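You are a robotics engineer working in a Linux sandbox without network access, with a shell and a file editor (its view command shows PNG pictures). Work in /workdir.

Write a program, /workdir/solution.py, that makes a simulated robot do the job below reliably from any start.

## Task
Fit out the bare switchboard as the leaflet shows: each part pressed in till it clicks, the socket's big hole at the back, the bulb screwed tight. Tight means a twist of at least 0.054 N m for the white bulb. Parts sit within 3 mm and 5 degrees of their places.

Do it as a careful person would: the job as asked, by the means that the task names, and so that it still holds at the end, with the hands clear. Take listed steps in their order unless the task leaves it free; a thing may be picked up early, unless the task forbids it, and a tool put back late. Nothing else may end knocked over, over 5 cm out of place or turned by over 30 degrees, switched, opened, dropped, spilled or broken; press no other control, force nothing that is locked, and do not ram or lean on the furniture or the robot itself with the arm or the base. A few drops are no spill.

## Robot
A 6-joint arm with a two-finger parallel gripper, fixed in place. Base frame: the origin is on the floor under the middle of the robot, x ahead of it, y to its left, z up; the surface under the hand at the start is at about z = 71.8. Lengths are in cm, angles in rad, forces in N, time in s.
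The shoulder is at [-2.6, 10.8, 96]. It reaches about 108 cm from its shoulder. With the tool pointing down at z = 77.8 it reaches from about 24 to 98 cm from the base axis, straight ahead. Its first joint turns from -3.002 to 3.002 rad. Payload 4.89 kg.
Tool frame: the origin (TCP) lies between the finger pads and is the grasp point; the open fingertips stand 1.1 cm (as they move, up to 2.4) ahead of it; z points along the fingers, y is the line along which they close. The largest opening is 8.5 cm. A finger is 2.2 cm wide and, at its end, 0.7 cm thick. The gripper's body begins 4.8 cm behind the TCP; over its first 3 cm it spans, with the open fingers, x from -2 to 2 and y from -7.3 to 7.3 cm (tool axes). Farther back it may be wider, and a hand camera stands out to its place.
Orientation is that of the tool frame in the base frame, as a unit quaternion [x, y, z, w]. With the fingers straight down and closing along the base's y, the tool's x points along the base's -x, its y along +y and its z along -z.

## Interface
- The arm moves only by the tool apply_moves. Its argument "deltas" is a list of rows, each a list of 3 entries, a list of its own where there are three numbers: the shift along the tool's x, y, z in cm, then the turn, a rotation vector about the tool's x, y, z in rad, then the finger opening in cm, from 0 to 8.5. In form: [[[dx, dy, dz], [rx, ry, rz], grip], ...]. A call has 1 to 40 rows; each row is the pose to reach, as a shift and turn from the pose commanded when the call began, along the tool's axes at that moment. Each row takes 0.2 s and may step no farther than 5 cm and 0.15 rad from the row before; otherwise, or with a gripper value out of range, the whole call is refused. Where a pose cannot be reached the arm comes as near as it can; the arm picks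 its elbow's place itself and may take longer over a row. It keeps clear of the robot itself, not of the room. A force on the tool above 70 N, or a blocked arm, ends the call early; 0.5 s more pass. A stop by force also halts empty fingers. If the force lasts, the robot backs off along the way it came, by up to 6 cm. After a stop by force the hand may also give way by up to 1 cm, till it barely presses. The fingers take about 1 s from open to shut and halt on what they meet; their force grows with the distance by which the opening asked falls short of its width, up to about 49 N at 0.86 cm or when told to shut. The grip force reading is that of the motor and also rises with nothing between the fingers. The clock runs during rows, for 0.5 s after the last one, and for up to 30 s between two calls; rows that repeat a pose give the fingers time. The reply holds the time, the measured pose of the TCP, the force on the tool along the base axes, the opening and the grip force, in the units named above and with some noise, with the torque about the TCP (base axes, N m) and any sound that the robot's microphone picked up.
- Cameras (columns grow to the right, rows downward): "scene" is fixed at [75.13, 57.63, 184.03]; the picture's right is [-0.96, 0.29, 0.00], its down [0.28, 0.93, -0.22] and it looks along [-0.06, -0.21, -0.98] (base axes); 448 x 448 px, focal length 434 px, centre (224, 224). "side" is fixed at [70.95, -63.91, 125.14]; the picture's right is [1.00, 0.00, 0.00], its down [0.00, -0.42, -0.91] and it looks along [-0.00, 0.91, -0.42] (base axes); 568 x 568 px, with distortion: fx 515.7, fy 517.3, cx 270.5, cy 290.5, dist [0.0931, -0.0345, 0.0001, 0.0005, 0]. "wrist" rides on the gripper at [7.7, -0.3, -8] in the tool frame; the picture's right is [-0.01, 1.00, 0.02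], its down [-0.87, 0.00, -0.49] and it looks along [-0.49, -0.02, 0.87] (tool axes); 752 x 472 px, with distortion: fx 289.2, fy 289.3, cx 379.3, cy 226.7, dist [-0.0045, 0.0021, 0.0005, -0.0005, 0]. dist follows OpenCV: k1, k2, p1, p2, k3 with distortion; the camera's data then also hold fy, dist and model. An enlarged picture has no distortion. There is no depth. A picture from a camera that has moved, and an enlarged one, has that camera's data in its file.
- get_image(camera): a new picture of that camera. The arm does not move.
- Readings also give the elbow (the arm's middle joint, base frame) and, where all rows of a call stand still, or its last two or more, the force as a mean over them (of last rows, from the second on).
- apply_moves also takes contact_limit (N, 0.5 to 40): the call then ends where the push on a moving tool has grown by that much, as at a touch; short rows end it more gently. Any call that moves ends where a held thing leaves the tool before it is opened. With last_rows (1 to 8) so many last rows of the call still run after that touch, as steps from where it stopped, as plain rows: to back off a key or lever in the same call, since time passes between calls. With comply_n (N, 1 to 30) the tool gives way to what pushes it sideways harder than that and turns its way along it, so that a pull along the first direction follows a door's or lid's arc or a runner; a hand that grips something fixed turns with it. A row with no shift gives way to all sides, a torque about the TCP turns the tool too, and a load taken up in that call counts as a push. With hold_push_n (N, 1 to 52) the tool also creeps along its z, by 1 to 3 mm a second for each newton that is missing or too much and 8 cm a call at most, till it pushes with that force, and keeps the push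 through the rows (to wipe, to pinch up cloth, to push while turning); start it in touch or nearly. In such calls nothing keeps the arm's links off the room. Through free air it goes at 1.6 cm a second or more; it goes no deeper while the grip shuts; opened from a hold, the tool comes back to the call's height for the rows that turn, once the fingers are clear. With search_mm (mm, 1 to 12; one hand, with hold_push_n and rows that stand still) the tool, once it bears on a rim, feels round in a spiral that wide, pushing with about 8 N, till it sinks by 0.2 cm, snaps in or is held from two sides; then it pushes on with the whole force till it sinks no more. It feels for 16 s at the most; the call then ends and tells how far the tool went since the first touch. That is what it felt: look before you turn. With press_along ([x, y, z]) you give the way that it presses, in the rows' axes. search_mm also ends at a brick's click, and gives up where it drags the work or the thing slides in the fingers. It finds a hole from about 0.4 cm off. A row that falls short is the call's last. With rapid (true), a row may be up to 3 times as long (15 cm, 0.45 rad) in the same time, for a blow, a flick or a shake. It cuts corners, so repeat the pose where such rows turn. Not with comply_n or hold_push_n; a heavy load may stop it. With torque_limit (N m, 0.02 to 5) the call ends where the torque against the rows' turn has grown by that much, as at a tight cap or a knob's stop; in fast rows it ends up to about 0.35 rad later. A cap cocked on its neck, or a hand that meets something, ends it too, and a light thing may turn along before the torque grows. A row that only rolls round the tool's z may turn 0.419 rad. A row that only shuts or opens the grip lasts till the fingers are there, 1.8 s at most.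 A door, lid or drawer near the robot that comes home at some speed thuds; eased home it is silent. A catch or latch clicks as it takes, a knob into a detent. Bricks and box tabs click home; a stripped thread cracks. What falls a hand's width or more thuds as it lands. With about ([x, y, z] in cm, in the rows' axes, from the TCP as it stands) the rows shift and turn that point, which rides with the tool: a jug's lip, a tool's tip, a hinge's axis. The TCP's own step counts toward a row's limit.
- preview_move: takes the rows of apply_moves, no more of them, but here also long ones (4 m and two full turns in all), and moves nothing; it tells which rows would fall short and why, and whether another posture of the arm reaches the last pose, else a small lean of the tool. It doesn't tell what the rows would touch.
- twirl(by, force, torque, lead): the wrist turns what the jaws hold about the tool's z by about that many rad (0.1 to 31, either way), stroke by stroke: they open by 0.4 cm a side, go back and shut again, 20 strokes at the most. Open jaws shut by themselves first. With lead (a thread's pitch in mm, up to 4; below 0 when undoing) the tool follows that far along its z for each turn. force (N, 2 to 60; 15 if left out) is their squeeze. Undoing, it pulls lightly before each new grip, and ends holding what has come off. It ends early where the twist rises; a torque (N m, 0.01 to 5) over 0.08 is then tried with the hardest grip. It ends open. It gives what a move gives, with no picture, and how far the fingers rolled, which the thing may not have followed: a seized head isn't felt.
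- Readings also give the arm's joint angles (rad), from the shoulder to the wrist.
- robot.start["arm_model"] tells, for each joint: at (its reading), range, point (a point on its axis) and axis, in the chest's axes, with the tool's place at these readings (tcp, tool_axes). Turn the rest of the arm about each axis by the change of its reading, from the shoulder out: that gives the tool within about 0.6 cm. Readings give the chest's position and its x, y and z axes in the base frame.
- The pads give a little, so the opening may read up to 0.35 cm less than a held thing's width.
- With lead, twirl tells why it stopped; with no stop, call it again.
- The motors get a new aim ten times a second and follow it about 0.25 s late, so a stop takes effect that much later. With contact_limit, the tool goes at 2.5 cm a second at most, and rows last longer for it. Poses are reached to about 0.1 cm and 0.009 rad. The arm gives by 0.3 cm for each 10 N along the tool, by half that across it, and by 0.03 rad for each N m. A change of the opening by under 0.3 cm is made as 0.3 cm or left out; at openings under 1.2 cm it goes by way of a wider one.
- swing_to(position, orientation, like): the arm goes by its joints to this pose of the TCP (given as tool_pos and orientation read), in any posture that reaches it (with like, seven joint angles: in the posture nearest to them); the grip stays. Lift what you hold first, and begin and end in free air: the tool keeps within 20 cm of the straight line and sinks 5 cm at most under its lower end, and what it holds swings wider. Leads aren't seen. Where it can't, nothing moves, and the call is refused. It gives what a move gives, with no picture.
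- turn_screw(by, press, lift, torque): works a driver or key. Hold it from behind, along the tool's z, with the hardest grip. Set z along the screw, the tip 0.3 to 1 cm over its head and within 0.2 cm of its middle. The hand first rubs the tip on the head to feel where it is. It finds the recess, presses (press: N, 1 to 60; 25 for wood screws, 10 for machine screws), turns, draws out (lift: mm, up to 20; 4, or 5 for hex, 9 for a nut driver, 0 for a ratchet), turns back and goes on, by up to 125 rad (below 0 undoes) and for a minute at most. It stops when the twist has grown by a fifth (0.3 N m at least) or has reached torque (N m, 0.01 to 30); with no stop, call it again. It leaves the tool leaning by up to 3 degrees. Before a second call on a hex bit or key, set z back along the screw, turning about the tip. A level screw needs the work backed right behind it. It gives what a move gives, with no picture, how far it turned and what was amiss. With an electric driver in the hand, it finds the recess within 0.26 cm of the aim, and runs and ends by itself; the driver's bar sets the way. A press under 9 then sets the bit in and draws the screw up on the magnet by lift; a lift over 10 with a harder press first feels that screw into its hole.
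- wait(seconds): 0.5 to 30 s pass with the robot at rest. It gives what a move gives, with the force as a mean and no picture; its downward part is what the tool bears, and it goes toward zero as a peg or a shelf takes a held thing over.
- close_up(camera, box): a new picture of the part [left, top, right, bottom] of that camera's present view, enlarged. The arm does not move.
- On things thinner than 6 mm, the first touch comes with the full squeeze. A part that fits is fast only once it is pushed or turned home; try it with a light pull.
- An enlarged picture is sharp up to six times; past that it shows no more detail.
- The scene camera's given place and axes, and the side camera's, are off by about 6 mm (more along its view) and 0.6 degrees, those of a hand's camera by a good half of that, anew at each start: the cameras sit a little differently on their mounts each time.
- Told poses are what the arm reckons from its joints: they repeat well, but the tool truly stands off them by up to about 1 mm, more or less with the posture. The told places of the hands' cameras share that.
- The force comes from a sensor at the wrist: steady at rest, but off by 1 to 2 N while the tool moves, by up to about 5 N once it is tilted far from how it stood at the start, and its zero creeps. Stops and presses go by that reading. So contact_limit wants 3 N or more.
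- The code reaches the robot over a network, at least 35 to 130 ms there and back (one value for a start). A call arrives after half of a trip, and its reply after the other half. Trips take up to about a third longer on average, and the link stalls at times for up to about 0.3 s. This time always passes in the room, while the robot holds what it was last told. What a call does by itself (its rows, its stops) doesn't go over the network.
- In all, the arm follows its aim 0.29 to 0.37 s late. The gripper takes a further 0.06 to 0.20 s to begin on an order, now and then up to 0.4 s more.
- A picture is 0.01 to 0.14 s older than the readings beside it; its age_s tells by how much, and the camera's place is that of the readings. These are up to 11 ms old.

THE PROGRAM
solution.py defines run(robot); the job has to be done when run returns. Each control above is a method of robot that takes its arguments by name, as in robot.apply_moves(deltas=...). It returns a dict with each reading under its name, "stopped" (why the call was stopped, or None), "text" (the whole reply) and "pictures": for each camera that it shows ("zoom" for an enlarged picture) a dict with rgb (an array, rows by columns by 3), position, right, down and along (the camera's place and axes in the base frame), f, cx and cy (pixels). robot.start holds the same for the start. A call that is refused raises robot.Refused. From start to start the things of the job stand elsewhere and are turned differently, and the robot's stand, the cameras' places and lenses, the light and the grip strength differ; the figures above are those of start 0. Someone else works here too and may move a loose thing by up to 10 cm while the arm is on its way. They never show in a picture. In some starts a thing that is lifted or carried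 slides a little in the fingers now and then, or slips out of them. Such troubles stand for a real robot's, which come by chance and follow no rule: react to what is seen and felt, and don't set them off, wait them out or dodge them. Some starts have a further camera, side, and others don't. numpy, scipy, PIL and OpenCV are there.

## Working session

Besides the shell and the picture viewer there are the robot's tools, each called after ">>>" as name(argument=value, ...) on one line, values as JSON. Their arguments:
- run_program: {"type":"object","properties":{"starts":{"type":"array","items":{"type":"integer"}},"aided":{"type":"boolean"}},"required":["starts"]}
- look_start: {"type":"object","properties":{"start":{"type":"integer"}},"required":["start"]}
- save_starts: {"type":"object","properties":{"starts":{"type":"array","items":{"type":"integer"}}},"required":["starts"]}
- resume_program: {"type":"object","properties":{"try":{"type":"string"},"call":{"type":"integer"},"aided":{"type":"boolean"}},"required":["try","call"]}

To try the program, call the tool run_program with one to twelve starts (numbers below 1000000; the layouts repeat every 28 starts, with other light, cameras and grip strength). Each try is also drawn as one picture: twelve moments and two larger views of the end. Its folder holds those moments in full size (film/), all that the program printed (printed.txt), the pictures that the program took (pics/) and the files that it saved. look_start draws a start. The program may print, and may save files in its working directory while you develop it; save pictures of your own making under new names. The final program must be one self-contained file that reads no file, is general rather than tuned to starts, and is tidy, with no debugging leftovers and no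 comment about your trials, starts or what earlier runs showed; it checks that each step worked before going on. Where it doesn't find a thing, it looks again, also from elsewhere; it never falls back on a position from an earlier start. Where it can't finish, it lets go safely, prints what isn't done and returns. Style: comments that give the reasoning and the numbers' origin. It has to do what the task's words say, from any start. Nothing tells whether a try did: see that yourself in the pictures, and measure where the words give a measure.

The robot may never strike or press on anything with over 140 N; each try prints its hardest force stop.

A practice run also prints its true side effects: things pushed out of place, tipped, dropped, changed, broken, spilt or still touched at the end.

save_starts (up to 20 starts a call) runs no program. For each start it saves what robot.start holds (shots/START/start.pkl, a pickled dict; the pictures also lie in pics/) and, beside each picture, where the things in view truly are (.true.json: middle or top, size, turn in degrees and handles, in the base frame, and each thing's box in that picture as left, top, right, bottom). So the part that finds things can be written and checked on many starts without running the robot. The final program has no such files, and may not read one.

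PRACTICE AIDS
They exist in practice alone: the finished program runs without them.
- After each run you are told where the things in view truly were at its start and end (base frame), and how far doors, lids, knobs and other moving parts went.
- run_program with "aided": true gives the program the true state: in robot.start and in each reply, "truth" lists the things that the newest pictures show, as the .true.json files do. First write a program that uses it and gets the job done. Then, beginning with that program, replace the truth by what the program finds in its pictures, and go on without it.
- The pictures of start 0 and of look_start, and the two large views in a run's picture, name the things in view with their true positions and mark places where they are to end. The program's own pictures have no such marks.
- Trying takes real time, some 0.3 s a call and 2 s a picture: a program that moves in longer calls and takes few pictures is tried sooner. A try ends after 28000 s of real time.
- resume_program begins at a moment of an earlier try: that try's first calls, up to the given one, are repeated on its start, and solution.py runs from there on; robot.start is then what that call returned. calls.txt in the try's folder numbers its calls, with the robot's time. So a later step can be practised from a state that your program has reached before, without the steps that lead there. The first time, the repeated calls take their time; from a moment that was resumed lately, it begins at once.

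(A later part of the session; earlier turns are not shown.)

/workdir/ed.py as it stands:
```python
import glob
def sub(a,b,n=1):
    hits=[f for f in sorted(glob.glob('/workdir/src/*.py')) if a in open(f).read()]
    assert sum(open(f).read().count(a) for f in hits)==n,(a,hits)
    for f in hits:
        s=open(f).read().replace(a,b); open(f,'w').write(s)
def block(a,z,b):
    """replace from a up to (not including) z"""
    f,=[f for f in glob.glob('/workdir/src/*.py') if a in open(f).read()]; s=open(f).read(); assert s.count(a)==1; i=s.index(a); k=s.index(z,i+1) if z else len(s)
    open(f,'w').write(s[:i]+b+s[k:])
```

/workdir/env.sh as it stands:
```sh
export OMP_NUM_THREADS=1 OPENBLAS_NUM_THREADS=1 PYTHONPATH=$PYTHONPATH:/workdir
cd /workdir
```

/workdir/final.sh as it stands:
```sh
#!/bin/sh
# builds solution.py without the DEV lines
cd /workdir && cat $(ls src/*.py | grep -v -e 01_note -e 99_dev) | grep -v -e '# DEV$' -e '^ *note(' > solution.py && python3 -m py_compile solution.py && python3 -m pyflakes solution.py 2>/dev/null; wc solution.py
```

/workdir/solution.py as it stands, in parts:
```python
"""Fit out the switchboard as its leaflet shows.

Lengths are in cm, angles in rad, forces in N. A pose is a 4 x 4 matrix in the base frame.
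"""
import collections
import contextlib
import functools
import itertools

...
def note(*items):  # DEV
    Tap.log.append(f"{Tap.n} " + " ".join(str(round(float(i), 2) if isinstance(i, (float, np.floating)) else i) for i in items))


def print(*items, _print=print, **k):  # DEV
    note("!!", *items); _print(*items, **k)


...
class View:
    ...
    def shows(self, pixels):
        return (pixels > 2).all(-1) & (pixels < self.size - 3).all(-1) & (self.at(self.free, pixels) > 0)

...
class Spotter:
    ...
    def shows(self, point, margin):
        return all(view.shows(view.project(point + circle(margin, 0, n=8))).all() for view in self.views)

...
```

View /workdir/runs/033_start408/film.png

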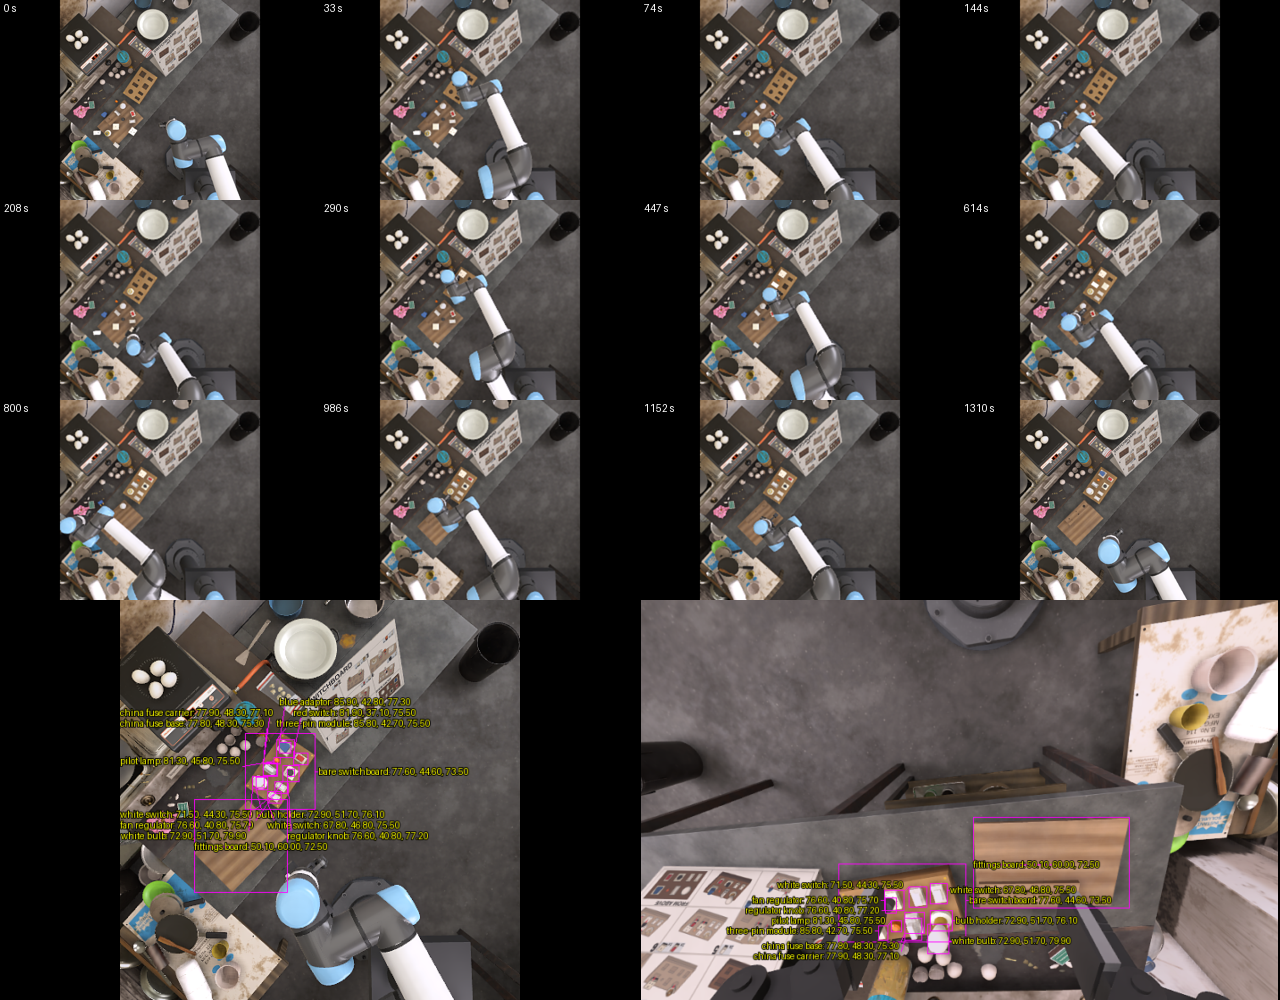

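```bash
cd /workdir && . ./env.sh && ./final.sh && python3 lint.py; python3 arity.py | grep -v "np\."; awk 'length>120' solution.py; grep -n -i -E "DEV|note\(|trial|\brun [0-9]|start [0-9]|open\(|pickle|import |truth|print\(" solution.py; echo; sed -n '87,200p' solution.py
```

```text
  2246  15060 120816 solution.py
unused ['_', 'run']
unknown attrs ['Refused', '_replace', 'close_up', 'cost', 'equations', 'frame', 'get_image', 'grasp', 'max_bound', 'min_bound', 'neighbors', 'points', 'simplices', 'slack', 'start', 'volume', 'x']
5:import collections
6:import contextlib
7:import functools
8:import itertools
10:import cv2
11:import numpy as np
12:from scipy.optimize import least_squares
13:from scipy.spatial import ConvexHull
14:from scipy.spatial.transform import Rotation
1462:                print(f"Looking for the {name}.")
2201:                print(f"Trying again: {trouble}.")
2213:                print(f"Trying again: {trouble}.")
2240:        print(f"Giving up: {trouble}.")
2244:        print(f"Could not tidy up: {trouble}.")
2246:    print(f"Not done: {undone}." if undone else "Each part has clicked in, and the bulb is tight.")

# ------------------------------------------------------------------ shapes

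HUES = ("white", "bright", "dark", "orange", "vivid", "red", "blue", "brass", "steel", "wood")


def circle(radius, z, x=0.0, y=0.0, n=24):
    a = np.arange(n) * 2 * np.pi / n
    return np.column_stack([x + radius * np.cos(a), y + radius * np.sin(a), np.full(n, z)])


def oblong(width, length, z, x=0.0, y=0.0):
    return np.array([[x + i * width / 2, y + j * length / 2, z] for i, j in ((-1, -1), (1, -1), (1, 1), (-1, 1))])


def box(width, length, z0, z1, x=0.0, y=0.0):
    return np.vstack([oblong(width, length, z, x, y) for z in (z0, z1)])


def rod(radius, z0, z1, x=0.0, y=0.0, n=24):
    return np.vstack([circle(radius, z, x, y, n) for z in (z0, z1)])


def rounded(core, radius):
    """The corners of a solid that is the core grown by a radius."""
    ways = unit(np.array([w for w in grid(*[(-1, 0, 1)] * 3) if w.any()]))
    return (core[:, None] + radius * ways).reshape(-1, 3)


def along_edge(a, b, spacing):
    """An edge cut into pieces (middle, direction, length)."""
    n = max(1, round(norm(b - a) / spacing))
    return [(a + (b - a) * (i + 0.5) / n, unit(b - a), norm(b - a) / n) for i in range(n)]


def along_outline(outline, spacing):
    return [piece for a, b in zip(outline, np.roll(outline, -1, 0)) for piece in along_edge(a, b, spacing)]


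class Shape:
    """A thing made of convex solids (colour, corners) and of flat marks on them (colour, outline)."""

    def __init__(self, solids, marks=(), scale=1.0, spacing=0.3):
        self.colours = [colour for colour, _ in solids]
        self.solids = [corners * scale for _, corners in solids]
        self.marks = [(colour, outline * scale) for colour, outline in marks]
        self.corners = np.vstack(self.solids)
        self.middle = (self.corners.min(0) + self.corners.max(0)) / 2
        self.radius = norm(self.corners - self.middle, axis=1).max()
        planes, edges, patches = [], [], []
        for index, (colour, corners) in enumerate(zip(self.colours, self.solids)):
            hull = ConvexHull(corners)
            normals = hull.equations[:, :3]
            planes.append(np.unique(hull.equations.round(6), axis=0))
            for face, (vertices, neighbours) in enumerate(zip(hull.simplices, hull.neighbors)):
                for k, other in enumerate(neighbours):
                    bend = normals[face] @ normals[other]
                    if other > face and bend < 0.9999:
                        # A bend of under 53 degrees is a facet of something round: it shows only as outline.
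                        edges += [(*piece, normals[face], normals[other], bend < 0.6, False, index, colour)
                                  for piece in along_edge(*corners[np.delete(vertices, k)], spacing)]
            patches += [(point, normal, index, HUES.index(colour))
                        for point, normal in self._scatter(hull, 2 * spacing)]
        for colour, outline in self.marks:
            normal = unit(np.cross(outline[1] - outline[0], outline[2] - outline[1]))
            edges += [(*piece, normal, np.cross(piece[1], normal), True, True, -1, colour)
                      for piece in along_outline(outline, spacing)]
        self.planes = np.vstack(planes)
        self.first_plane = np.cumsum([0] + [len(p) for p in planes[:-1]])
        (self.point, self.tangent, self.length, self.face_a, self.face_b, self.sharp, self.is_mark, self.owner,
         self.edge_colour) = map(np.array, zip(*edges))
        self.patch, self.patch_normal, self.patch_owner, self.patch_hue = map(np.array, zip(*patches))

    @staticmethod
    def _scatter(hull, spacing):
        """Points spread evenly over a hull's faces (by an additive sequence), with their normals."""
        a, b, c = hull.points[hull.simplices].transpose(1, 0, 2)
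        area = np.cumsum(norm(np.cross(b - a, c - a), axis=1)) / 2
        i = np.arange(max(4, int(area[-1] / spacing ** 2))) + 0.5
        face = np.searchsorted(area, i / len(i) * area[-1])
        u, v = np.sqrt(i * 0.7548777 % 1)[:, None], (i * 0.5698403 % 1)[:, None]
        return zip((1 - u) * a[face] + u * (1 - v) * b[face] + u * v * c[face], hull.equations[face, :3])

    def distance(self, points):
        """How far points (in the shape's frame) lie outside it, at least; below 0 inside."""
        heights = points @ self.planes[:, :3].T + self.planes[:, 3]
        return np.maximum.reduceat(heights, self.first_plane, axis=1).min(1)

    def hides(self, points, eye, owner=None):
        """Whether a solid, other than a point's own, lies between that point and the eye."""
        height = points @ self.planes[:, :3].T + self.planes[:, 3] + 0.004
        rise = (eye - points) @ self.planes[:, :3].T
        cut = -height / np.where(abs(rise) < 1e-9, 1e-9, rise)
        enter = np.maximum.reduceat(np.where(rise < -1e-9, cut, 0), self.first_plane, axis=1)
        leave = np.minimum.reduceat(np.where(rise < -1e-9, 1, cut), self.first_plane, axis=1)
        crossed = np.minimum(leave, 1) > np.maximum(enter, 0)
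        if owner is not None:
            crossed &= owner[:, None] != np.arange(len(self.solids))
        return crossed.any(1)

    def edges_seen(self, eye):
        """The edge pieces that show from the eye, and for each whether it bounds its solid or mark."""
        sight = eye - self.point
        a, b = (sight * self.face_a).sum(1) > 0, (sight * self.face_b).sum(1) > 0
        index = np.flatnonzero(np.where(self.is_mark, a, (a != b) | (a & self.sharp)))
        index = index[~self.hides(self.point[index], eye, self.owner[index])]
        return index, np.where(self.is_mark, self.edge_colour != "crease", a != b)[index]

    def patches_seen(self, eye):
        index = np.flatnonzero((unit(eye - self.patch) * self.patch_normal).sum(1) > 0.3)
        return index[~self.hides(self.patch[index], eye, self.patch_owner[index])]


# ------------------------------------------------------------------ the parts
# All sizes were measured by fitting these models to close pictures. They hold for a board 26 cm long;
```

```bash
cd /workdir && cat src/30_vision.py src/32_find.py | grep -v -e '# DEV$' -e '^ *note('
```

```text
# ------------------------------------------------------------------ pictures and fitting


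def camera_pose(picture):
    axes = np.column_stack([picture["right"], picture["down"], picture["along"]])
    return pose(Rotation.from_matrix(axes).as_matrix(), picture["position"])


class View:
    """A picture without distortion, with its camera and with a mask of what the hand covers."""

    def __init__(self, picture, mount=np.eye(4), cast=1.0):
        self.rgb, self.f, self.cast = np.ascontiguousarray(picture["rgb"]), picture["f"], np.float32(cast)
        self.centre = np.array([picture["cx"], picture["cy"]]) - 0.5  # pixel i spans i to i + 1
        if "dist" in picture:
            lens = np.array([[self.f, 0, self.centre[0]], [0, picture["fy"], self.centre[1]], [0, 0, 1]])
            ideal = lens.copy()
            ideal[1, 1] = self.f
            self.rgb = cv2.undistort(self.rgb, lens, np.array(picture["dist"], float), None, ideal)
        self.size = np.array(self.rgb.shape[1::-1])
        self.told = camera_pose(picture)
        self.pose = self.told @ mount
        self.free = np.ones(self.rgb.shape[:2], np.uint8)
        self._tones, self._lines = {}, {}

    @property
    def eye(self):
        return self.pose[:3, 3]

    def project(self, points):
        local = (points - self.eye) @ self.pose[:3, :3]
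        return self.centre + self.f * local[..., :2] / np.maximum(local[..., 2:], 0.5)

    def rays(self, pixels):
        flat = (np.asarray(pixels, float) - self.centre) / self.f
        return unit(np.concatenate([flat, np.ones_like(flat[..., :1])], -1)) @ self.pose[:3, :3].T

    def on_level(self, pixels, z):
        rays = self.rays(pixels)
        return self.eye + rays * (z - self.eye[2]) / rays[..., 2:]

    def density(self, point):
        """Pixels to the cm at a point."""
        return self.f / max(3.0, (point - self.eye) @ self.pose[:3, 2])

    def cover(self, corners):
        outline = cv2.convexHull(np.clip(self.project(corners), -9000, 9000).astype(np.int32))
        cv2.fillConvexPoly(self.free, outline, 0)

    def at(self, image, pixels):
        column, row = ((pixels[..., i] + 0.5).astype(np.int32).clip(0, self.size[i] - 1) for i in (0, 1))
        return image.reshape(-1, *image.shape[2:]).take(row * self.size[0] + column, axis=0)

    def shows(self, pixels):
        return (pixels > 2).all(-1) & (pixels < self.size - 3).all(-1) & (self.at(self.free, pixels) > 0)

    def tone(self, blur=1):
        """The square root of the colours, so that edges in the dark count about as much as bright ones."""
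        if blur not in self._tones:
            self._tones[blur] = cv2.GaussianBlur(np.sqrt(self.rgb.astype(np.float32) + 8), (0, 0), blur)
        return self._tones[blur]

    def greys(self):
        """The tints of all pixels that are nearly grey."""
        rgb = cv2.blur(self.rgb, (3, 3)).astype(np.float32)
        grey = rgb[(rgb.min(2) > 0.65 * rgb.max(2)) & (rgb.max(2) < 245) & (rgb.min(2) > 40)]
        return grey / grey.mean(1, keepdims=True)

    def colours(self):
        """For each pixel, which of the HUES it may be. The limits take in the parts' colours in any light;
        "bright" and "vivid" are the cores of white and orange, which little else shares."""
        raw = cv2.blur(self.rgb, (3, 3)).astype(np.float32)
        rgb = (raw + 1) / self.cast
        r, g, b = np.moveaxis(rgb, -1, 0)
        low, high = rgb.min(2), rgb.max(2)
        white = min(255, max(np.percentile(low, 99), 2.6 * np.median(low)))  # the counter has a third of its brightness
        pale, warm = low > 0.62 * high, (b < 0.65 * r) & (g > 0.55 * r)
        blue = (b > 1.35 * r) & (b - r > 18)
        r = r * np.interp(raw[..., 0], (235, 255), (1, 1.25))  # overexposed, red reads too low and orange looks yellow
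        return np.dstack([pale & (low > 0.42 * white), pale & (low > 0.64 * white),
                          (high < 0.5 * white) & (high - low < 24),
                          (b < 0.6 * r) & (g < 0.8 * r) & (g - b > 0.09 * r) & (r - g > 35),
                          (b < 0.54 * r) & (g < 0.75 * r) & (g - b > 0.12 * r) & (r - g > 45),
                          (g < 0.57 * r) & (g - b < 0.22 * r) & (r > 100), blue, warm, low > 0.5 * high, warm])

    def lines(self, spread):
        spread = round(1.25 ** round(np.log(max(spread, 1)) / np.log(1.25)), 2)
        if spread not in self._lines:
            self._lines[spread] = line_map(self.tone(), cv2.erode(self.free, np.ones((5, 5))), spread)
        return self._lines[spread]


def line_map(tone, valid, spread):
    """The edges of a picture, smeared by spread pixels, as (cos, sin) of twice their direction.
    Its product with that of a model's edge is about 1 on a like edge, and averages to 0 in clutter."""
    dx, dy = cv2.Sobel(tone, -1, 1, 0) / 4, cv2.Sobel(tone, -1, 0, 1) / 4
    xx, yy, xy = (dx * dx).sum(2), (dy * dy).sum(2), (dx * dy).sum(2)
    thin = cv2.Canny((dx * 1000).astype(np.int16), (dy * 1000).astype(np.int16), 60, 100, L2gradient=True) > 0
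    lines = np.dstack([yy - xx, -2 * xy]) * (thin * valid / (xx + yy + 0.3 ** 2))[..., None]
    lines = cv2.GaussianBlur(lines.astype(np.float32), (0, 0), spread) * np.float32(2.5 * spread)
    return lines / np.maximum(1, norm(lines, axis=2, keepdims=True))


def doubled(direction):
    x, y = np.moveaxis(unit(direction), -1, 0)
    return np.stack([x * x - y * y, 2 * x * y], -1).astype(np.float32)


class Edges:
    """Where a picture shows the edges of a shape, sought within reach (cm) of where a pose puts them."""

    def __init__(self, shape, T, view, reach, others=()):
        index, bounds = shape.edges_seen(apply(inverse(T), view.eye))
        points = apply(T, shape.point[index])
        keep = view.shows(view.project(points)) & ~hidden(points, view.eye, others)
        index, bounds, points = index[keep], bounds[keep], points[keep]
        self.local, self.length, self.colour = shape.point[index], shape.length[index], shape.edge_colour[index]
        self.bounds, self.is_mark, self.view = bounds, shape.is_mark[index], view
        self.plane, self.strength, self.miss = np.zeros((0, 3)), np.zeros(0), np.zeros(0)
        if not len(index):
            return
        pixels = view.project(points)
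        along = view.project(points + 0.01 * shape.tangent[index] @ T[:3, :3].T) - pixels
        density = view.f / np.maximum((points - view.eye) @ view.pose[:3, 2], 3)
        self.length = self.length * np.minimum(1, norm(along, axis=1) / (0.01 * density))  # as foreshortened
        along = unit(along)
        outward = view.project(points + 0.01 * (shape.face_a + shape.face_b)[index] @ T[:3, :3].T) - pixels
        outward[self.is_mark] = (view.project(points + 0.01 * shape.face_b[index] @ T[:3, :3].T) - pixels)[self.is_mark]
        across = along[:, ::-1] * [1, -1]
        across *= np.where((across * outward).sum(1) < 0, -1, 1)[:, None]

        span = np.maximum(2.5, reach * density)
        blur = 1 if np.median(span) < 18 else 2 if np.median(span) < 36 else 4
        steps = np.linspace(-1, 1, 25)
        line = (pixels[:, None] + across[:, None] * (span[:, None] * steps)[..., None])

        def tone(offset):
            where = (line + blur * offset[:, None]).astype(np.float32)
            return cv2.remap(view.tone(blur), where[..., 0], where[..., 1], cv2.INTER_LINEAR,
                             borderMode=cv2.BORDER_REPLICATE)

        change = tone(across) - tone(-across)
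        contrast = np.maximum(0, norm(change, axis=2) - 0.7 * norm(tone(along) - tone(-along), axis=2))
        # White plastic is brighter than what lies round it; dark plastic and holes are darker.
        expected = np.isin(self.colour, ("dark", "hole")).astype(int) - (self.colour == "white")
        likely = np.where((expected * bounds)[:, None] * change.sum(2) < 0, 0.25, 1) * contrast
        peak = np.zeros_like(contrast)
        peak[:, 1:-1] = (contrast[:, 1:-1] > contrast[:, :-2]) & (contrast[:, 1:-1] >= contrast[:, 2:])
        best = np.clip((peak * np.sqrt(likely) * np.exp(-steps ** 2)).argmax(1), 1, len(steps) - 2)
        rows = np.arange(len(best))
        a, b, c = (contrast[rows, best + k] for k in (-1, 0, 1))
        vertex = np.clip((a - c) / np.minimum(2 * (a - 2 * b + c), -1e-9), -0.5, 0.5)  # of a parabola through the peak
        offset = span * (steps[best] + (steps[1] - steps[0]) * vertex)
        found = pixels + across * offset[:, None]
        # Each edge piece found has to lie in a plane through the eye; its normal is kept in the camera's axes.
        self.plane = unit(np.cross(view.rays(found), view.rays(found + along))) @ view.pose[:3, :3]
        self.strength = np.clip(((peak * likely)[rows, best] - 0.08) / 0.35, 0, 1)  # grain alone gives about 0.1
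        self.miss = offset / density

    def support(self, tolerance):
        """For each edge piece, from 0 to 1, how plainly the picture shows it just there."""
        return self.strength * np.exp(-0.5 * (self.miss / tolerance) ** 2)

    def errors(self, T, camera=None, scale=1.0):
        camera = self.view.pose if camera is None else camera
        return (apply(inverse(camera) @ T, self.local * scale) * self.plane).sum(1)


def hidden(points, eye, others):
    """Which points are behind one of the others, given as (shape, pose)."""
    result = np.zeros(len(points), bool)
    for shape, T in others:
        near = np.flatnonzero(norm(np.cross(unit(points - eye), apply(T, shape.middle) - eye), axis=1) < shape.radius)
        if len(near):
            result[near] |= shape.hides(apply(inverse(T), points[near]), apply(inverse(T), eye))
    return result


def fit_pose(shape, T, views, reaches, others=(), slack=(0.5, 0.5, 0.5, 2, 2, 2), axes=np.eye(3)):
    """Move a shape till its edges lie on those in the views, seeking them within ever less reach.
    slack tells how far the pose given may be wrong: three turns and three shifts, in the axes given."""
    first = T
    frame = np.kron(np.eye(2), axes)
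    prior = frame @ np.diag(1 / np.square(slack)) @ frame.T
    for reach in reaches:
        seen = [Edges(shape, T, view, reach, others) for view in views]
        planes = np.vstack([e.plane @ e.view.pose[:3, :3].T for e in seen])
        local = np.vstack([e.local for e in seen]) - shape.middle
        trust = np.concatenate([e.strength * e.length for e in seen])
        for spread in (reach / 2, reach / 4, reach / 5):
            error = np.concatenate([e.errors(T) for e in seen])
            # Stray edges count for little, and none for more than the models are worth: half a millimetre.
            weight = trust / (1 + (error / spread) ** 2) / (spread ** 2 + 0.05 ** 2)
            slope = np.hstack([np.cross(local @ T[:3, :3].T, planes), planes])
            middle = apply(T, shape.middle)
            strayed = np.r_[turn_vector(T[:3, :3] @ first[:3, :3].T), middle - apply(first, shape.middle)]
            step = -np.linalg.solve(slope.T * weight @ slope + prior, slope.T @ (weight * error) + prior @ strayed)
            T = shifted(turned(T, step[:3], middle), step[3:])
    return T


def edge_share(shape, T, views, tolerance, least=1.0, inner=1.0):
    """The share of a shape's edges that the views bear out, counted on at least so many cm of them.
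    inner is the weight of edges within one piece of plastic, which often don't show."""
    seen = [Edges(shape, T, view, 2.5 * tolerance) for view in views]
    weights = np.concatenate([e.length * np.where(e.bounds | (e.colour == "wood"), 1, inner) for e in seen])
    return np.concatenate([e.support(tolerance) for e in seen]) @ weights / max(least, weights.sum())


# ------------------------------------------------------------------ finding the large things

LEVEL = (0.003, 0.003, 0.2, 2, 2, 0.1)  # slack for a thing that stands flat on the table
UPRIGHT = (0.0001, 0.0001, 0.3, 2, 2, 2)  # and for one that stands straight at any height


def find_outlines(view, outlines, middle, radius, scales, yaws, cell=0.35):
    """The likeliest (pose, scale) of a wooden thing's outlines, level at the height of middle and within radius
    of it. The picture is redrawn as if seen from straight above, where each turn and size is one correlation."""
    half = int((norm(outlines[0][:, :2], axis=1).max() + 1.5) * max(scales) / cell) + 2
    steps = np.arange(-int(radius / cell) - half, int(radius / cell) + half + 1) * cell
    ground = np.dstack([*np.meshgrid(steps, steps), np.zeros((len(steps),) * 2)]) + middle
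    pixels = view.project(ground).astype(np.float32)
    blur = 1 if view.density(middle) * cell < 3 else 2
    above = cv2.remap(view.tone(blur), pixels[..., 0], pixels[..., 1], cv2.INTER_LINEAR,
                      borderMode=cv2.BORDER_REPLICATE)
    shown = cv2.erode(view.shows(pixels).astype(np.uint8), None)
    warmth = above[..., 0] / above[..., 2]  # wood is redder than the grey counter, whatever the colour cast
    wood = np.clip((warmth - np.percentile(warmth, 30)) / 0.12, 0, 1) * shown
    features = np.dstack([line_map(above, shown, 1.1), wood]).astype(np.float32)
    points, ways, _ = map(np.array, zip(*[piece for outline in outlines for piece in along_outline(outline, cell)]))
    rim, rim_ways, _ = map(np.array, zip(*along_outline(outlines[0], cell)))
    found = []
    for scale, yaw in itertools.product(scales, yaws):
        R = turn(Z * yaw)
        pattern = np.zeros((2 * half + 1, 2 * half + 1, 3), np.float32)
        for places, channels, values in ((points, slice(2), doubled(ways @ R[:2].T)),
                                         (rim + 1.2 * np.cross(Z, rim_ways), 2, 1),
                                         (rim - 1.2 * np.cross(Z, rim_ways), 2, -0.5)):
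            column, row = np.rint(places @ R[:2].T * scale / cell).astype(int).T + half
            np.add.at(pattern, (row, column, channels), values)
        _, score, _, (column, row) = cv2.minMaxLoc(cv2.matchTemplate(features, pattern, cv2.TM_CCORR))
        found.append((score, pose(R, ground[row + half, column + half]), scale))
    return [item[1:] for item in sorted(found, key=lambda item: -item[0])[:8]]


@functools.lru_cache(None)
def board_shape(scale, count=0):
    """The board with so many of its parts fitted."""
    solids, marks = list(BOARD_SOLIDS), list(BOARD_MARKS)
    for name, seat in STEPS[:count]:
        kind = KINDS[name]
        solids += [(colour, corners + seat)
                   for colour, corners in kind["solids"] if corners[:, 2].max() > kind["depth"] + 0.05]
        marks += [(colour, outline + seat) for colour, outline in kind["marks"]]
    return Shape(solids, marks, scale, 0.5)


def fit_board(views, T, shape, reaches, slack=(0.004, 0.004, 0.2, 2, 2, 2)):
    """The board's (share of edges seen, pose) near a guess. The share is about 0.8 on it, under 0.45 elsewhere."""
    pixel = 1 / views[0].density(T[:3, 3])
    T = fit_pose(shape, T, views, [max(reach, 1.5 * pixel) for reach in reaches], slack=slack)
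    return edge_share(shape, T, views, max(0.08, 0.6 * pixel), least=12, inner=0.2), T


def find_board(view, middle, radius, scales, count=0):
    """The board's (share of edges seen, pose, scale), with so many parts fitted."""
    fits, outlines = [], [oblong(26, 16, 0)] + BOARD_HOLES[count:]
    for guess, scale in find_outlines(view, outlines, middle, radius, scales, np.radians(range(0, 360, 4))):
        for half_turn in (0, np.pi):
            T = guess @ pose(turn(Z * half_turn))
            fits.append((*fit_board([view], T, board_shape(scale, count), (1, 0.6, 0.4, 0.15)), scale))
    return max(fits, key=lambda item: item[0])


def find_tray(view, middle, radius, scale):
    """The tray's (share of edges seen, pose); middle lies on the table."""
    shape, fits = Shape(TRAY_SOLIDS, (), scale, 0.7), []
    for T, _ in find_outlines(view, TRAY_OUTLINES, middle + Z, radius, [scale], np.radians(range(0, 360, 3))):
        for half_turn in (0, np.pi):
            guess = shifted(T, -Z) @ pose(turn(Z * half_turn))
            guess = fit_pose(shape, guess, [view], (1, 0.6, 0.4, 0.3), slack=LEVEL)
            fits.append((edge_share(shape, guess, [view], 0.15, least=150), guess))
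    return max(fits, key=lambda item: item[0])


def find_leaflet(view, middle, radius):
    """The leaflet's (share of edges seen, pose, scale), facing the robot; middle lies on the table."""
    places = grid(*[np.arange(-radius, radius, 1.4)] * 2, [0]) + middle
    corners = LEAFLET_CARD[[0, 2, 6, 4]]
    points, ways, _ = map(np.array, zip(*along_outline(corners, 4)))
    inner = points + 0.12 * (corners.mean(0) - points)
    paper = (view.rgb.min(2) > 0.7 * view.rgb.max(2)) & (view.rgb.max(2) > 1.2 * np.median(view.rgb))
    paper, grey = cv2.blur(np.float32(paper), (7, 7)), cv2.blur(np.float32(view.rgb.min(2)), (3, 3))
    found = []
    for scale, yaw in itertools.product((0.93, 0.97, 1.02, 1.06),
                                        heading(middle) - np.pi / 2 + np.radians(np.arange(-60, 70, 5))):
        R = turn(Z * yaw)
        rim = places[:, None] + scale * points @ R.T
        pixels = view.project(rim)
        lines = view.at(view.lines(0.7 * view.density(middle)), pixels)
        agree = (lines * doubled(view.project(rim + ways @ R.T) - pixels)).sum(2)
        pale = view.at(paper, view.project(places[:, None] + scale * inner @ R.T))
        score = ((agree + 0.5 * pale - 0.3) * view.shows(pixels)).mean(1)
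        found.append((score.max(), pose(R, places[score.argmax()]), scale))
    fits = []
    for (_, T, rough), change in itertools.product(sorted(found, key=lambda item: -item[0])[:6],
                                                   np.linspace(-0.04, 0.04, 5)):
        scale = rough + change
        card = Shape([("white", LEAFLET_CARD)], (), scale, 1.0)
        T = fit_pose(card, T, [view], (2.5, 1.5, 0.8, 0.5), slack=LEVEL)
        # The counter's edge can pass for the card's lower one, but the strip behind it is a fifth duller than paper.
        strip, core = (view.at(grey, view.project(apply(T, scale * spots)))
                       for spots in (inner[points[:, 2] < 0.1], (points + corners.mean(0)) / 2))
        dullness = max(0, 0.9 - np.percentile(strip, 70) / np.percentile(core + 1, 80))
        fits.append((edge_share(card, T, [view], 0.25, least=100) - 1.5 * dullness, T, scale))
    return max(fits, key=lambda item: item[0])
```

```bash
cd /workdir && . ./env.sh && python3 - <<'EOF'
exec(open('ed.py').read())
sub('''"""Fit out the switchboard as its leaflet shows.

''','''"""Fit out the switchboard as its leaflet shows.

The board, the tray and the parts are found by fitting solid models of them to the edges in the pictures.
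The parts are then fitted in the leaflet's order. Each is measured anew just before it is gripped and again in the
fingers, and is stood up on the tray first if it lies awkwardly. It counts as fitted once its click was heard (for
the bulb: its twist was felt) and two views show it in its seat. What slips out or is moved away is sought again.

''')
EOF
./final.sh && python3 lint.py; awk 'length>120' solution.py; head -22 solution.py; cp solution.py sol_final1.py; python3 - <<'EOF'
import ast
# the stripped file must equal the DEV build but for the note() statements and DEV lines
a=open('/workdir/solution.py').read().splitlines(); b=open('/workdir/sol_033.py').read().splitlines()
import difflib
d=[l for l in difflib.unified_diff(b,a,n=0,lineterm='') if l[0] in '+-' and not l.lstrip('- ').startswith('note(')]
print('\n'.join(x[:100] for x in d if x[0]=='+' or 'DEV' in x))
EOF
```

```text
  2251  15150 121267 solution.py
unused ['_', 'run']
"""Fit out the switchboard as its leaflet shows.

The board, the tray and the parts are found by fitting solid models of them to the edges in the pictures.
The parts are then fitted in the leaflet's order. Each is measured anew just before it is gripped and again in the
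fingers, and is stood up on the tray first if it lies awkwardly. It counts as fitted once its click was heard (for
the bulb: its twist was felt) and two views show it in its seat. What slips out or is moved away is sought again.

Lengths are in cm, angles in rad, forces in N. A pose is a 4 x 4 matrix in the base frame.
"""
import collections
import contextlib
import functools
import itertools

import cv2
import numpy as np
from scipy.optimize import least_squares
from scipy.spatial import ConvexHull
from scipy.spatial.transform import Rotation

# ------------------------------------------------------------------ geometry

+++ 
+
+The board, the tray and the parts are found by fitting solid models of them to the edges in the pic
+The parts are then fitted in the leaflet's order. Each is measured anew just before it is gripped a
+fingers, and is stood up on the tray first if it lies awkwardly. It counts as fitted once its click
+the bulb: its twist was felt) and two views show it in its seat. What slips out or is moved away is
-import time, pickle, traceback, base64  # DEV
-np.set_printoptions(precision=2, suppress=True, linewidth=200)  # DEV
-RESUME = None  # DEV
-ONE_STEP = True  # DEV
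-class Tap:  # DEV
-def note(*items):  # DEV
-def print(*items, _print=print, **k):  # DEV
-def restore(j, d):  # DEV
-        self.dev = rgb  # DEV
-        self.dev = (edges[0] / max(edges[1], 1e-6), colours[0] / max(colours[1], 1))  # DEV
-        if sounds: note("   ", sounds, self.state["time"])  # DEV
-        first = best.score  # DEV
-def run(robot, _run=run, _init=Job.__init__):  # DEV
```

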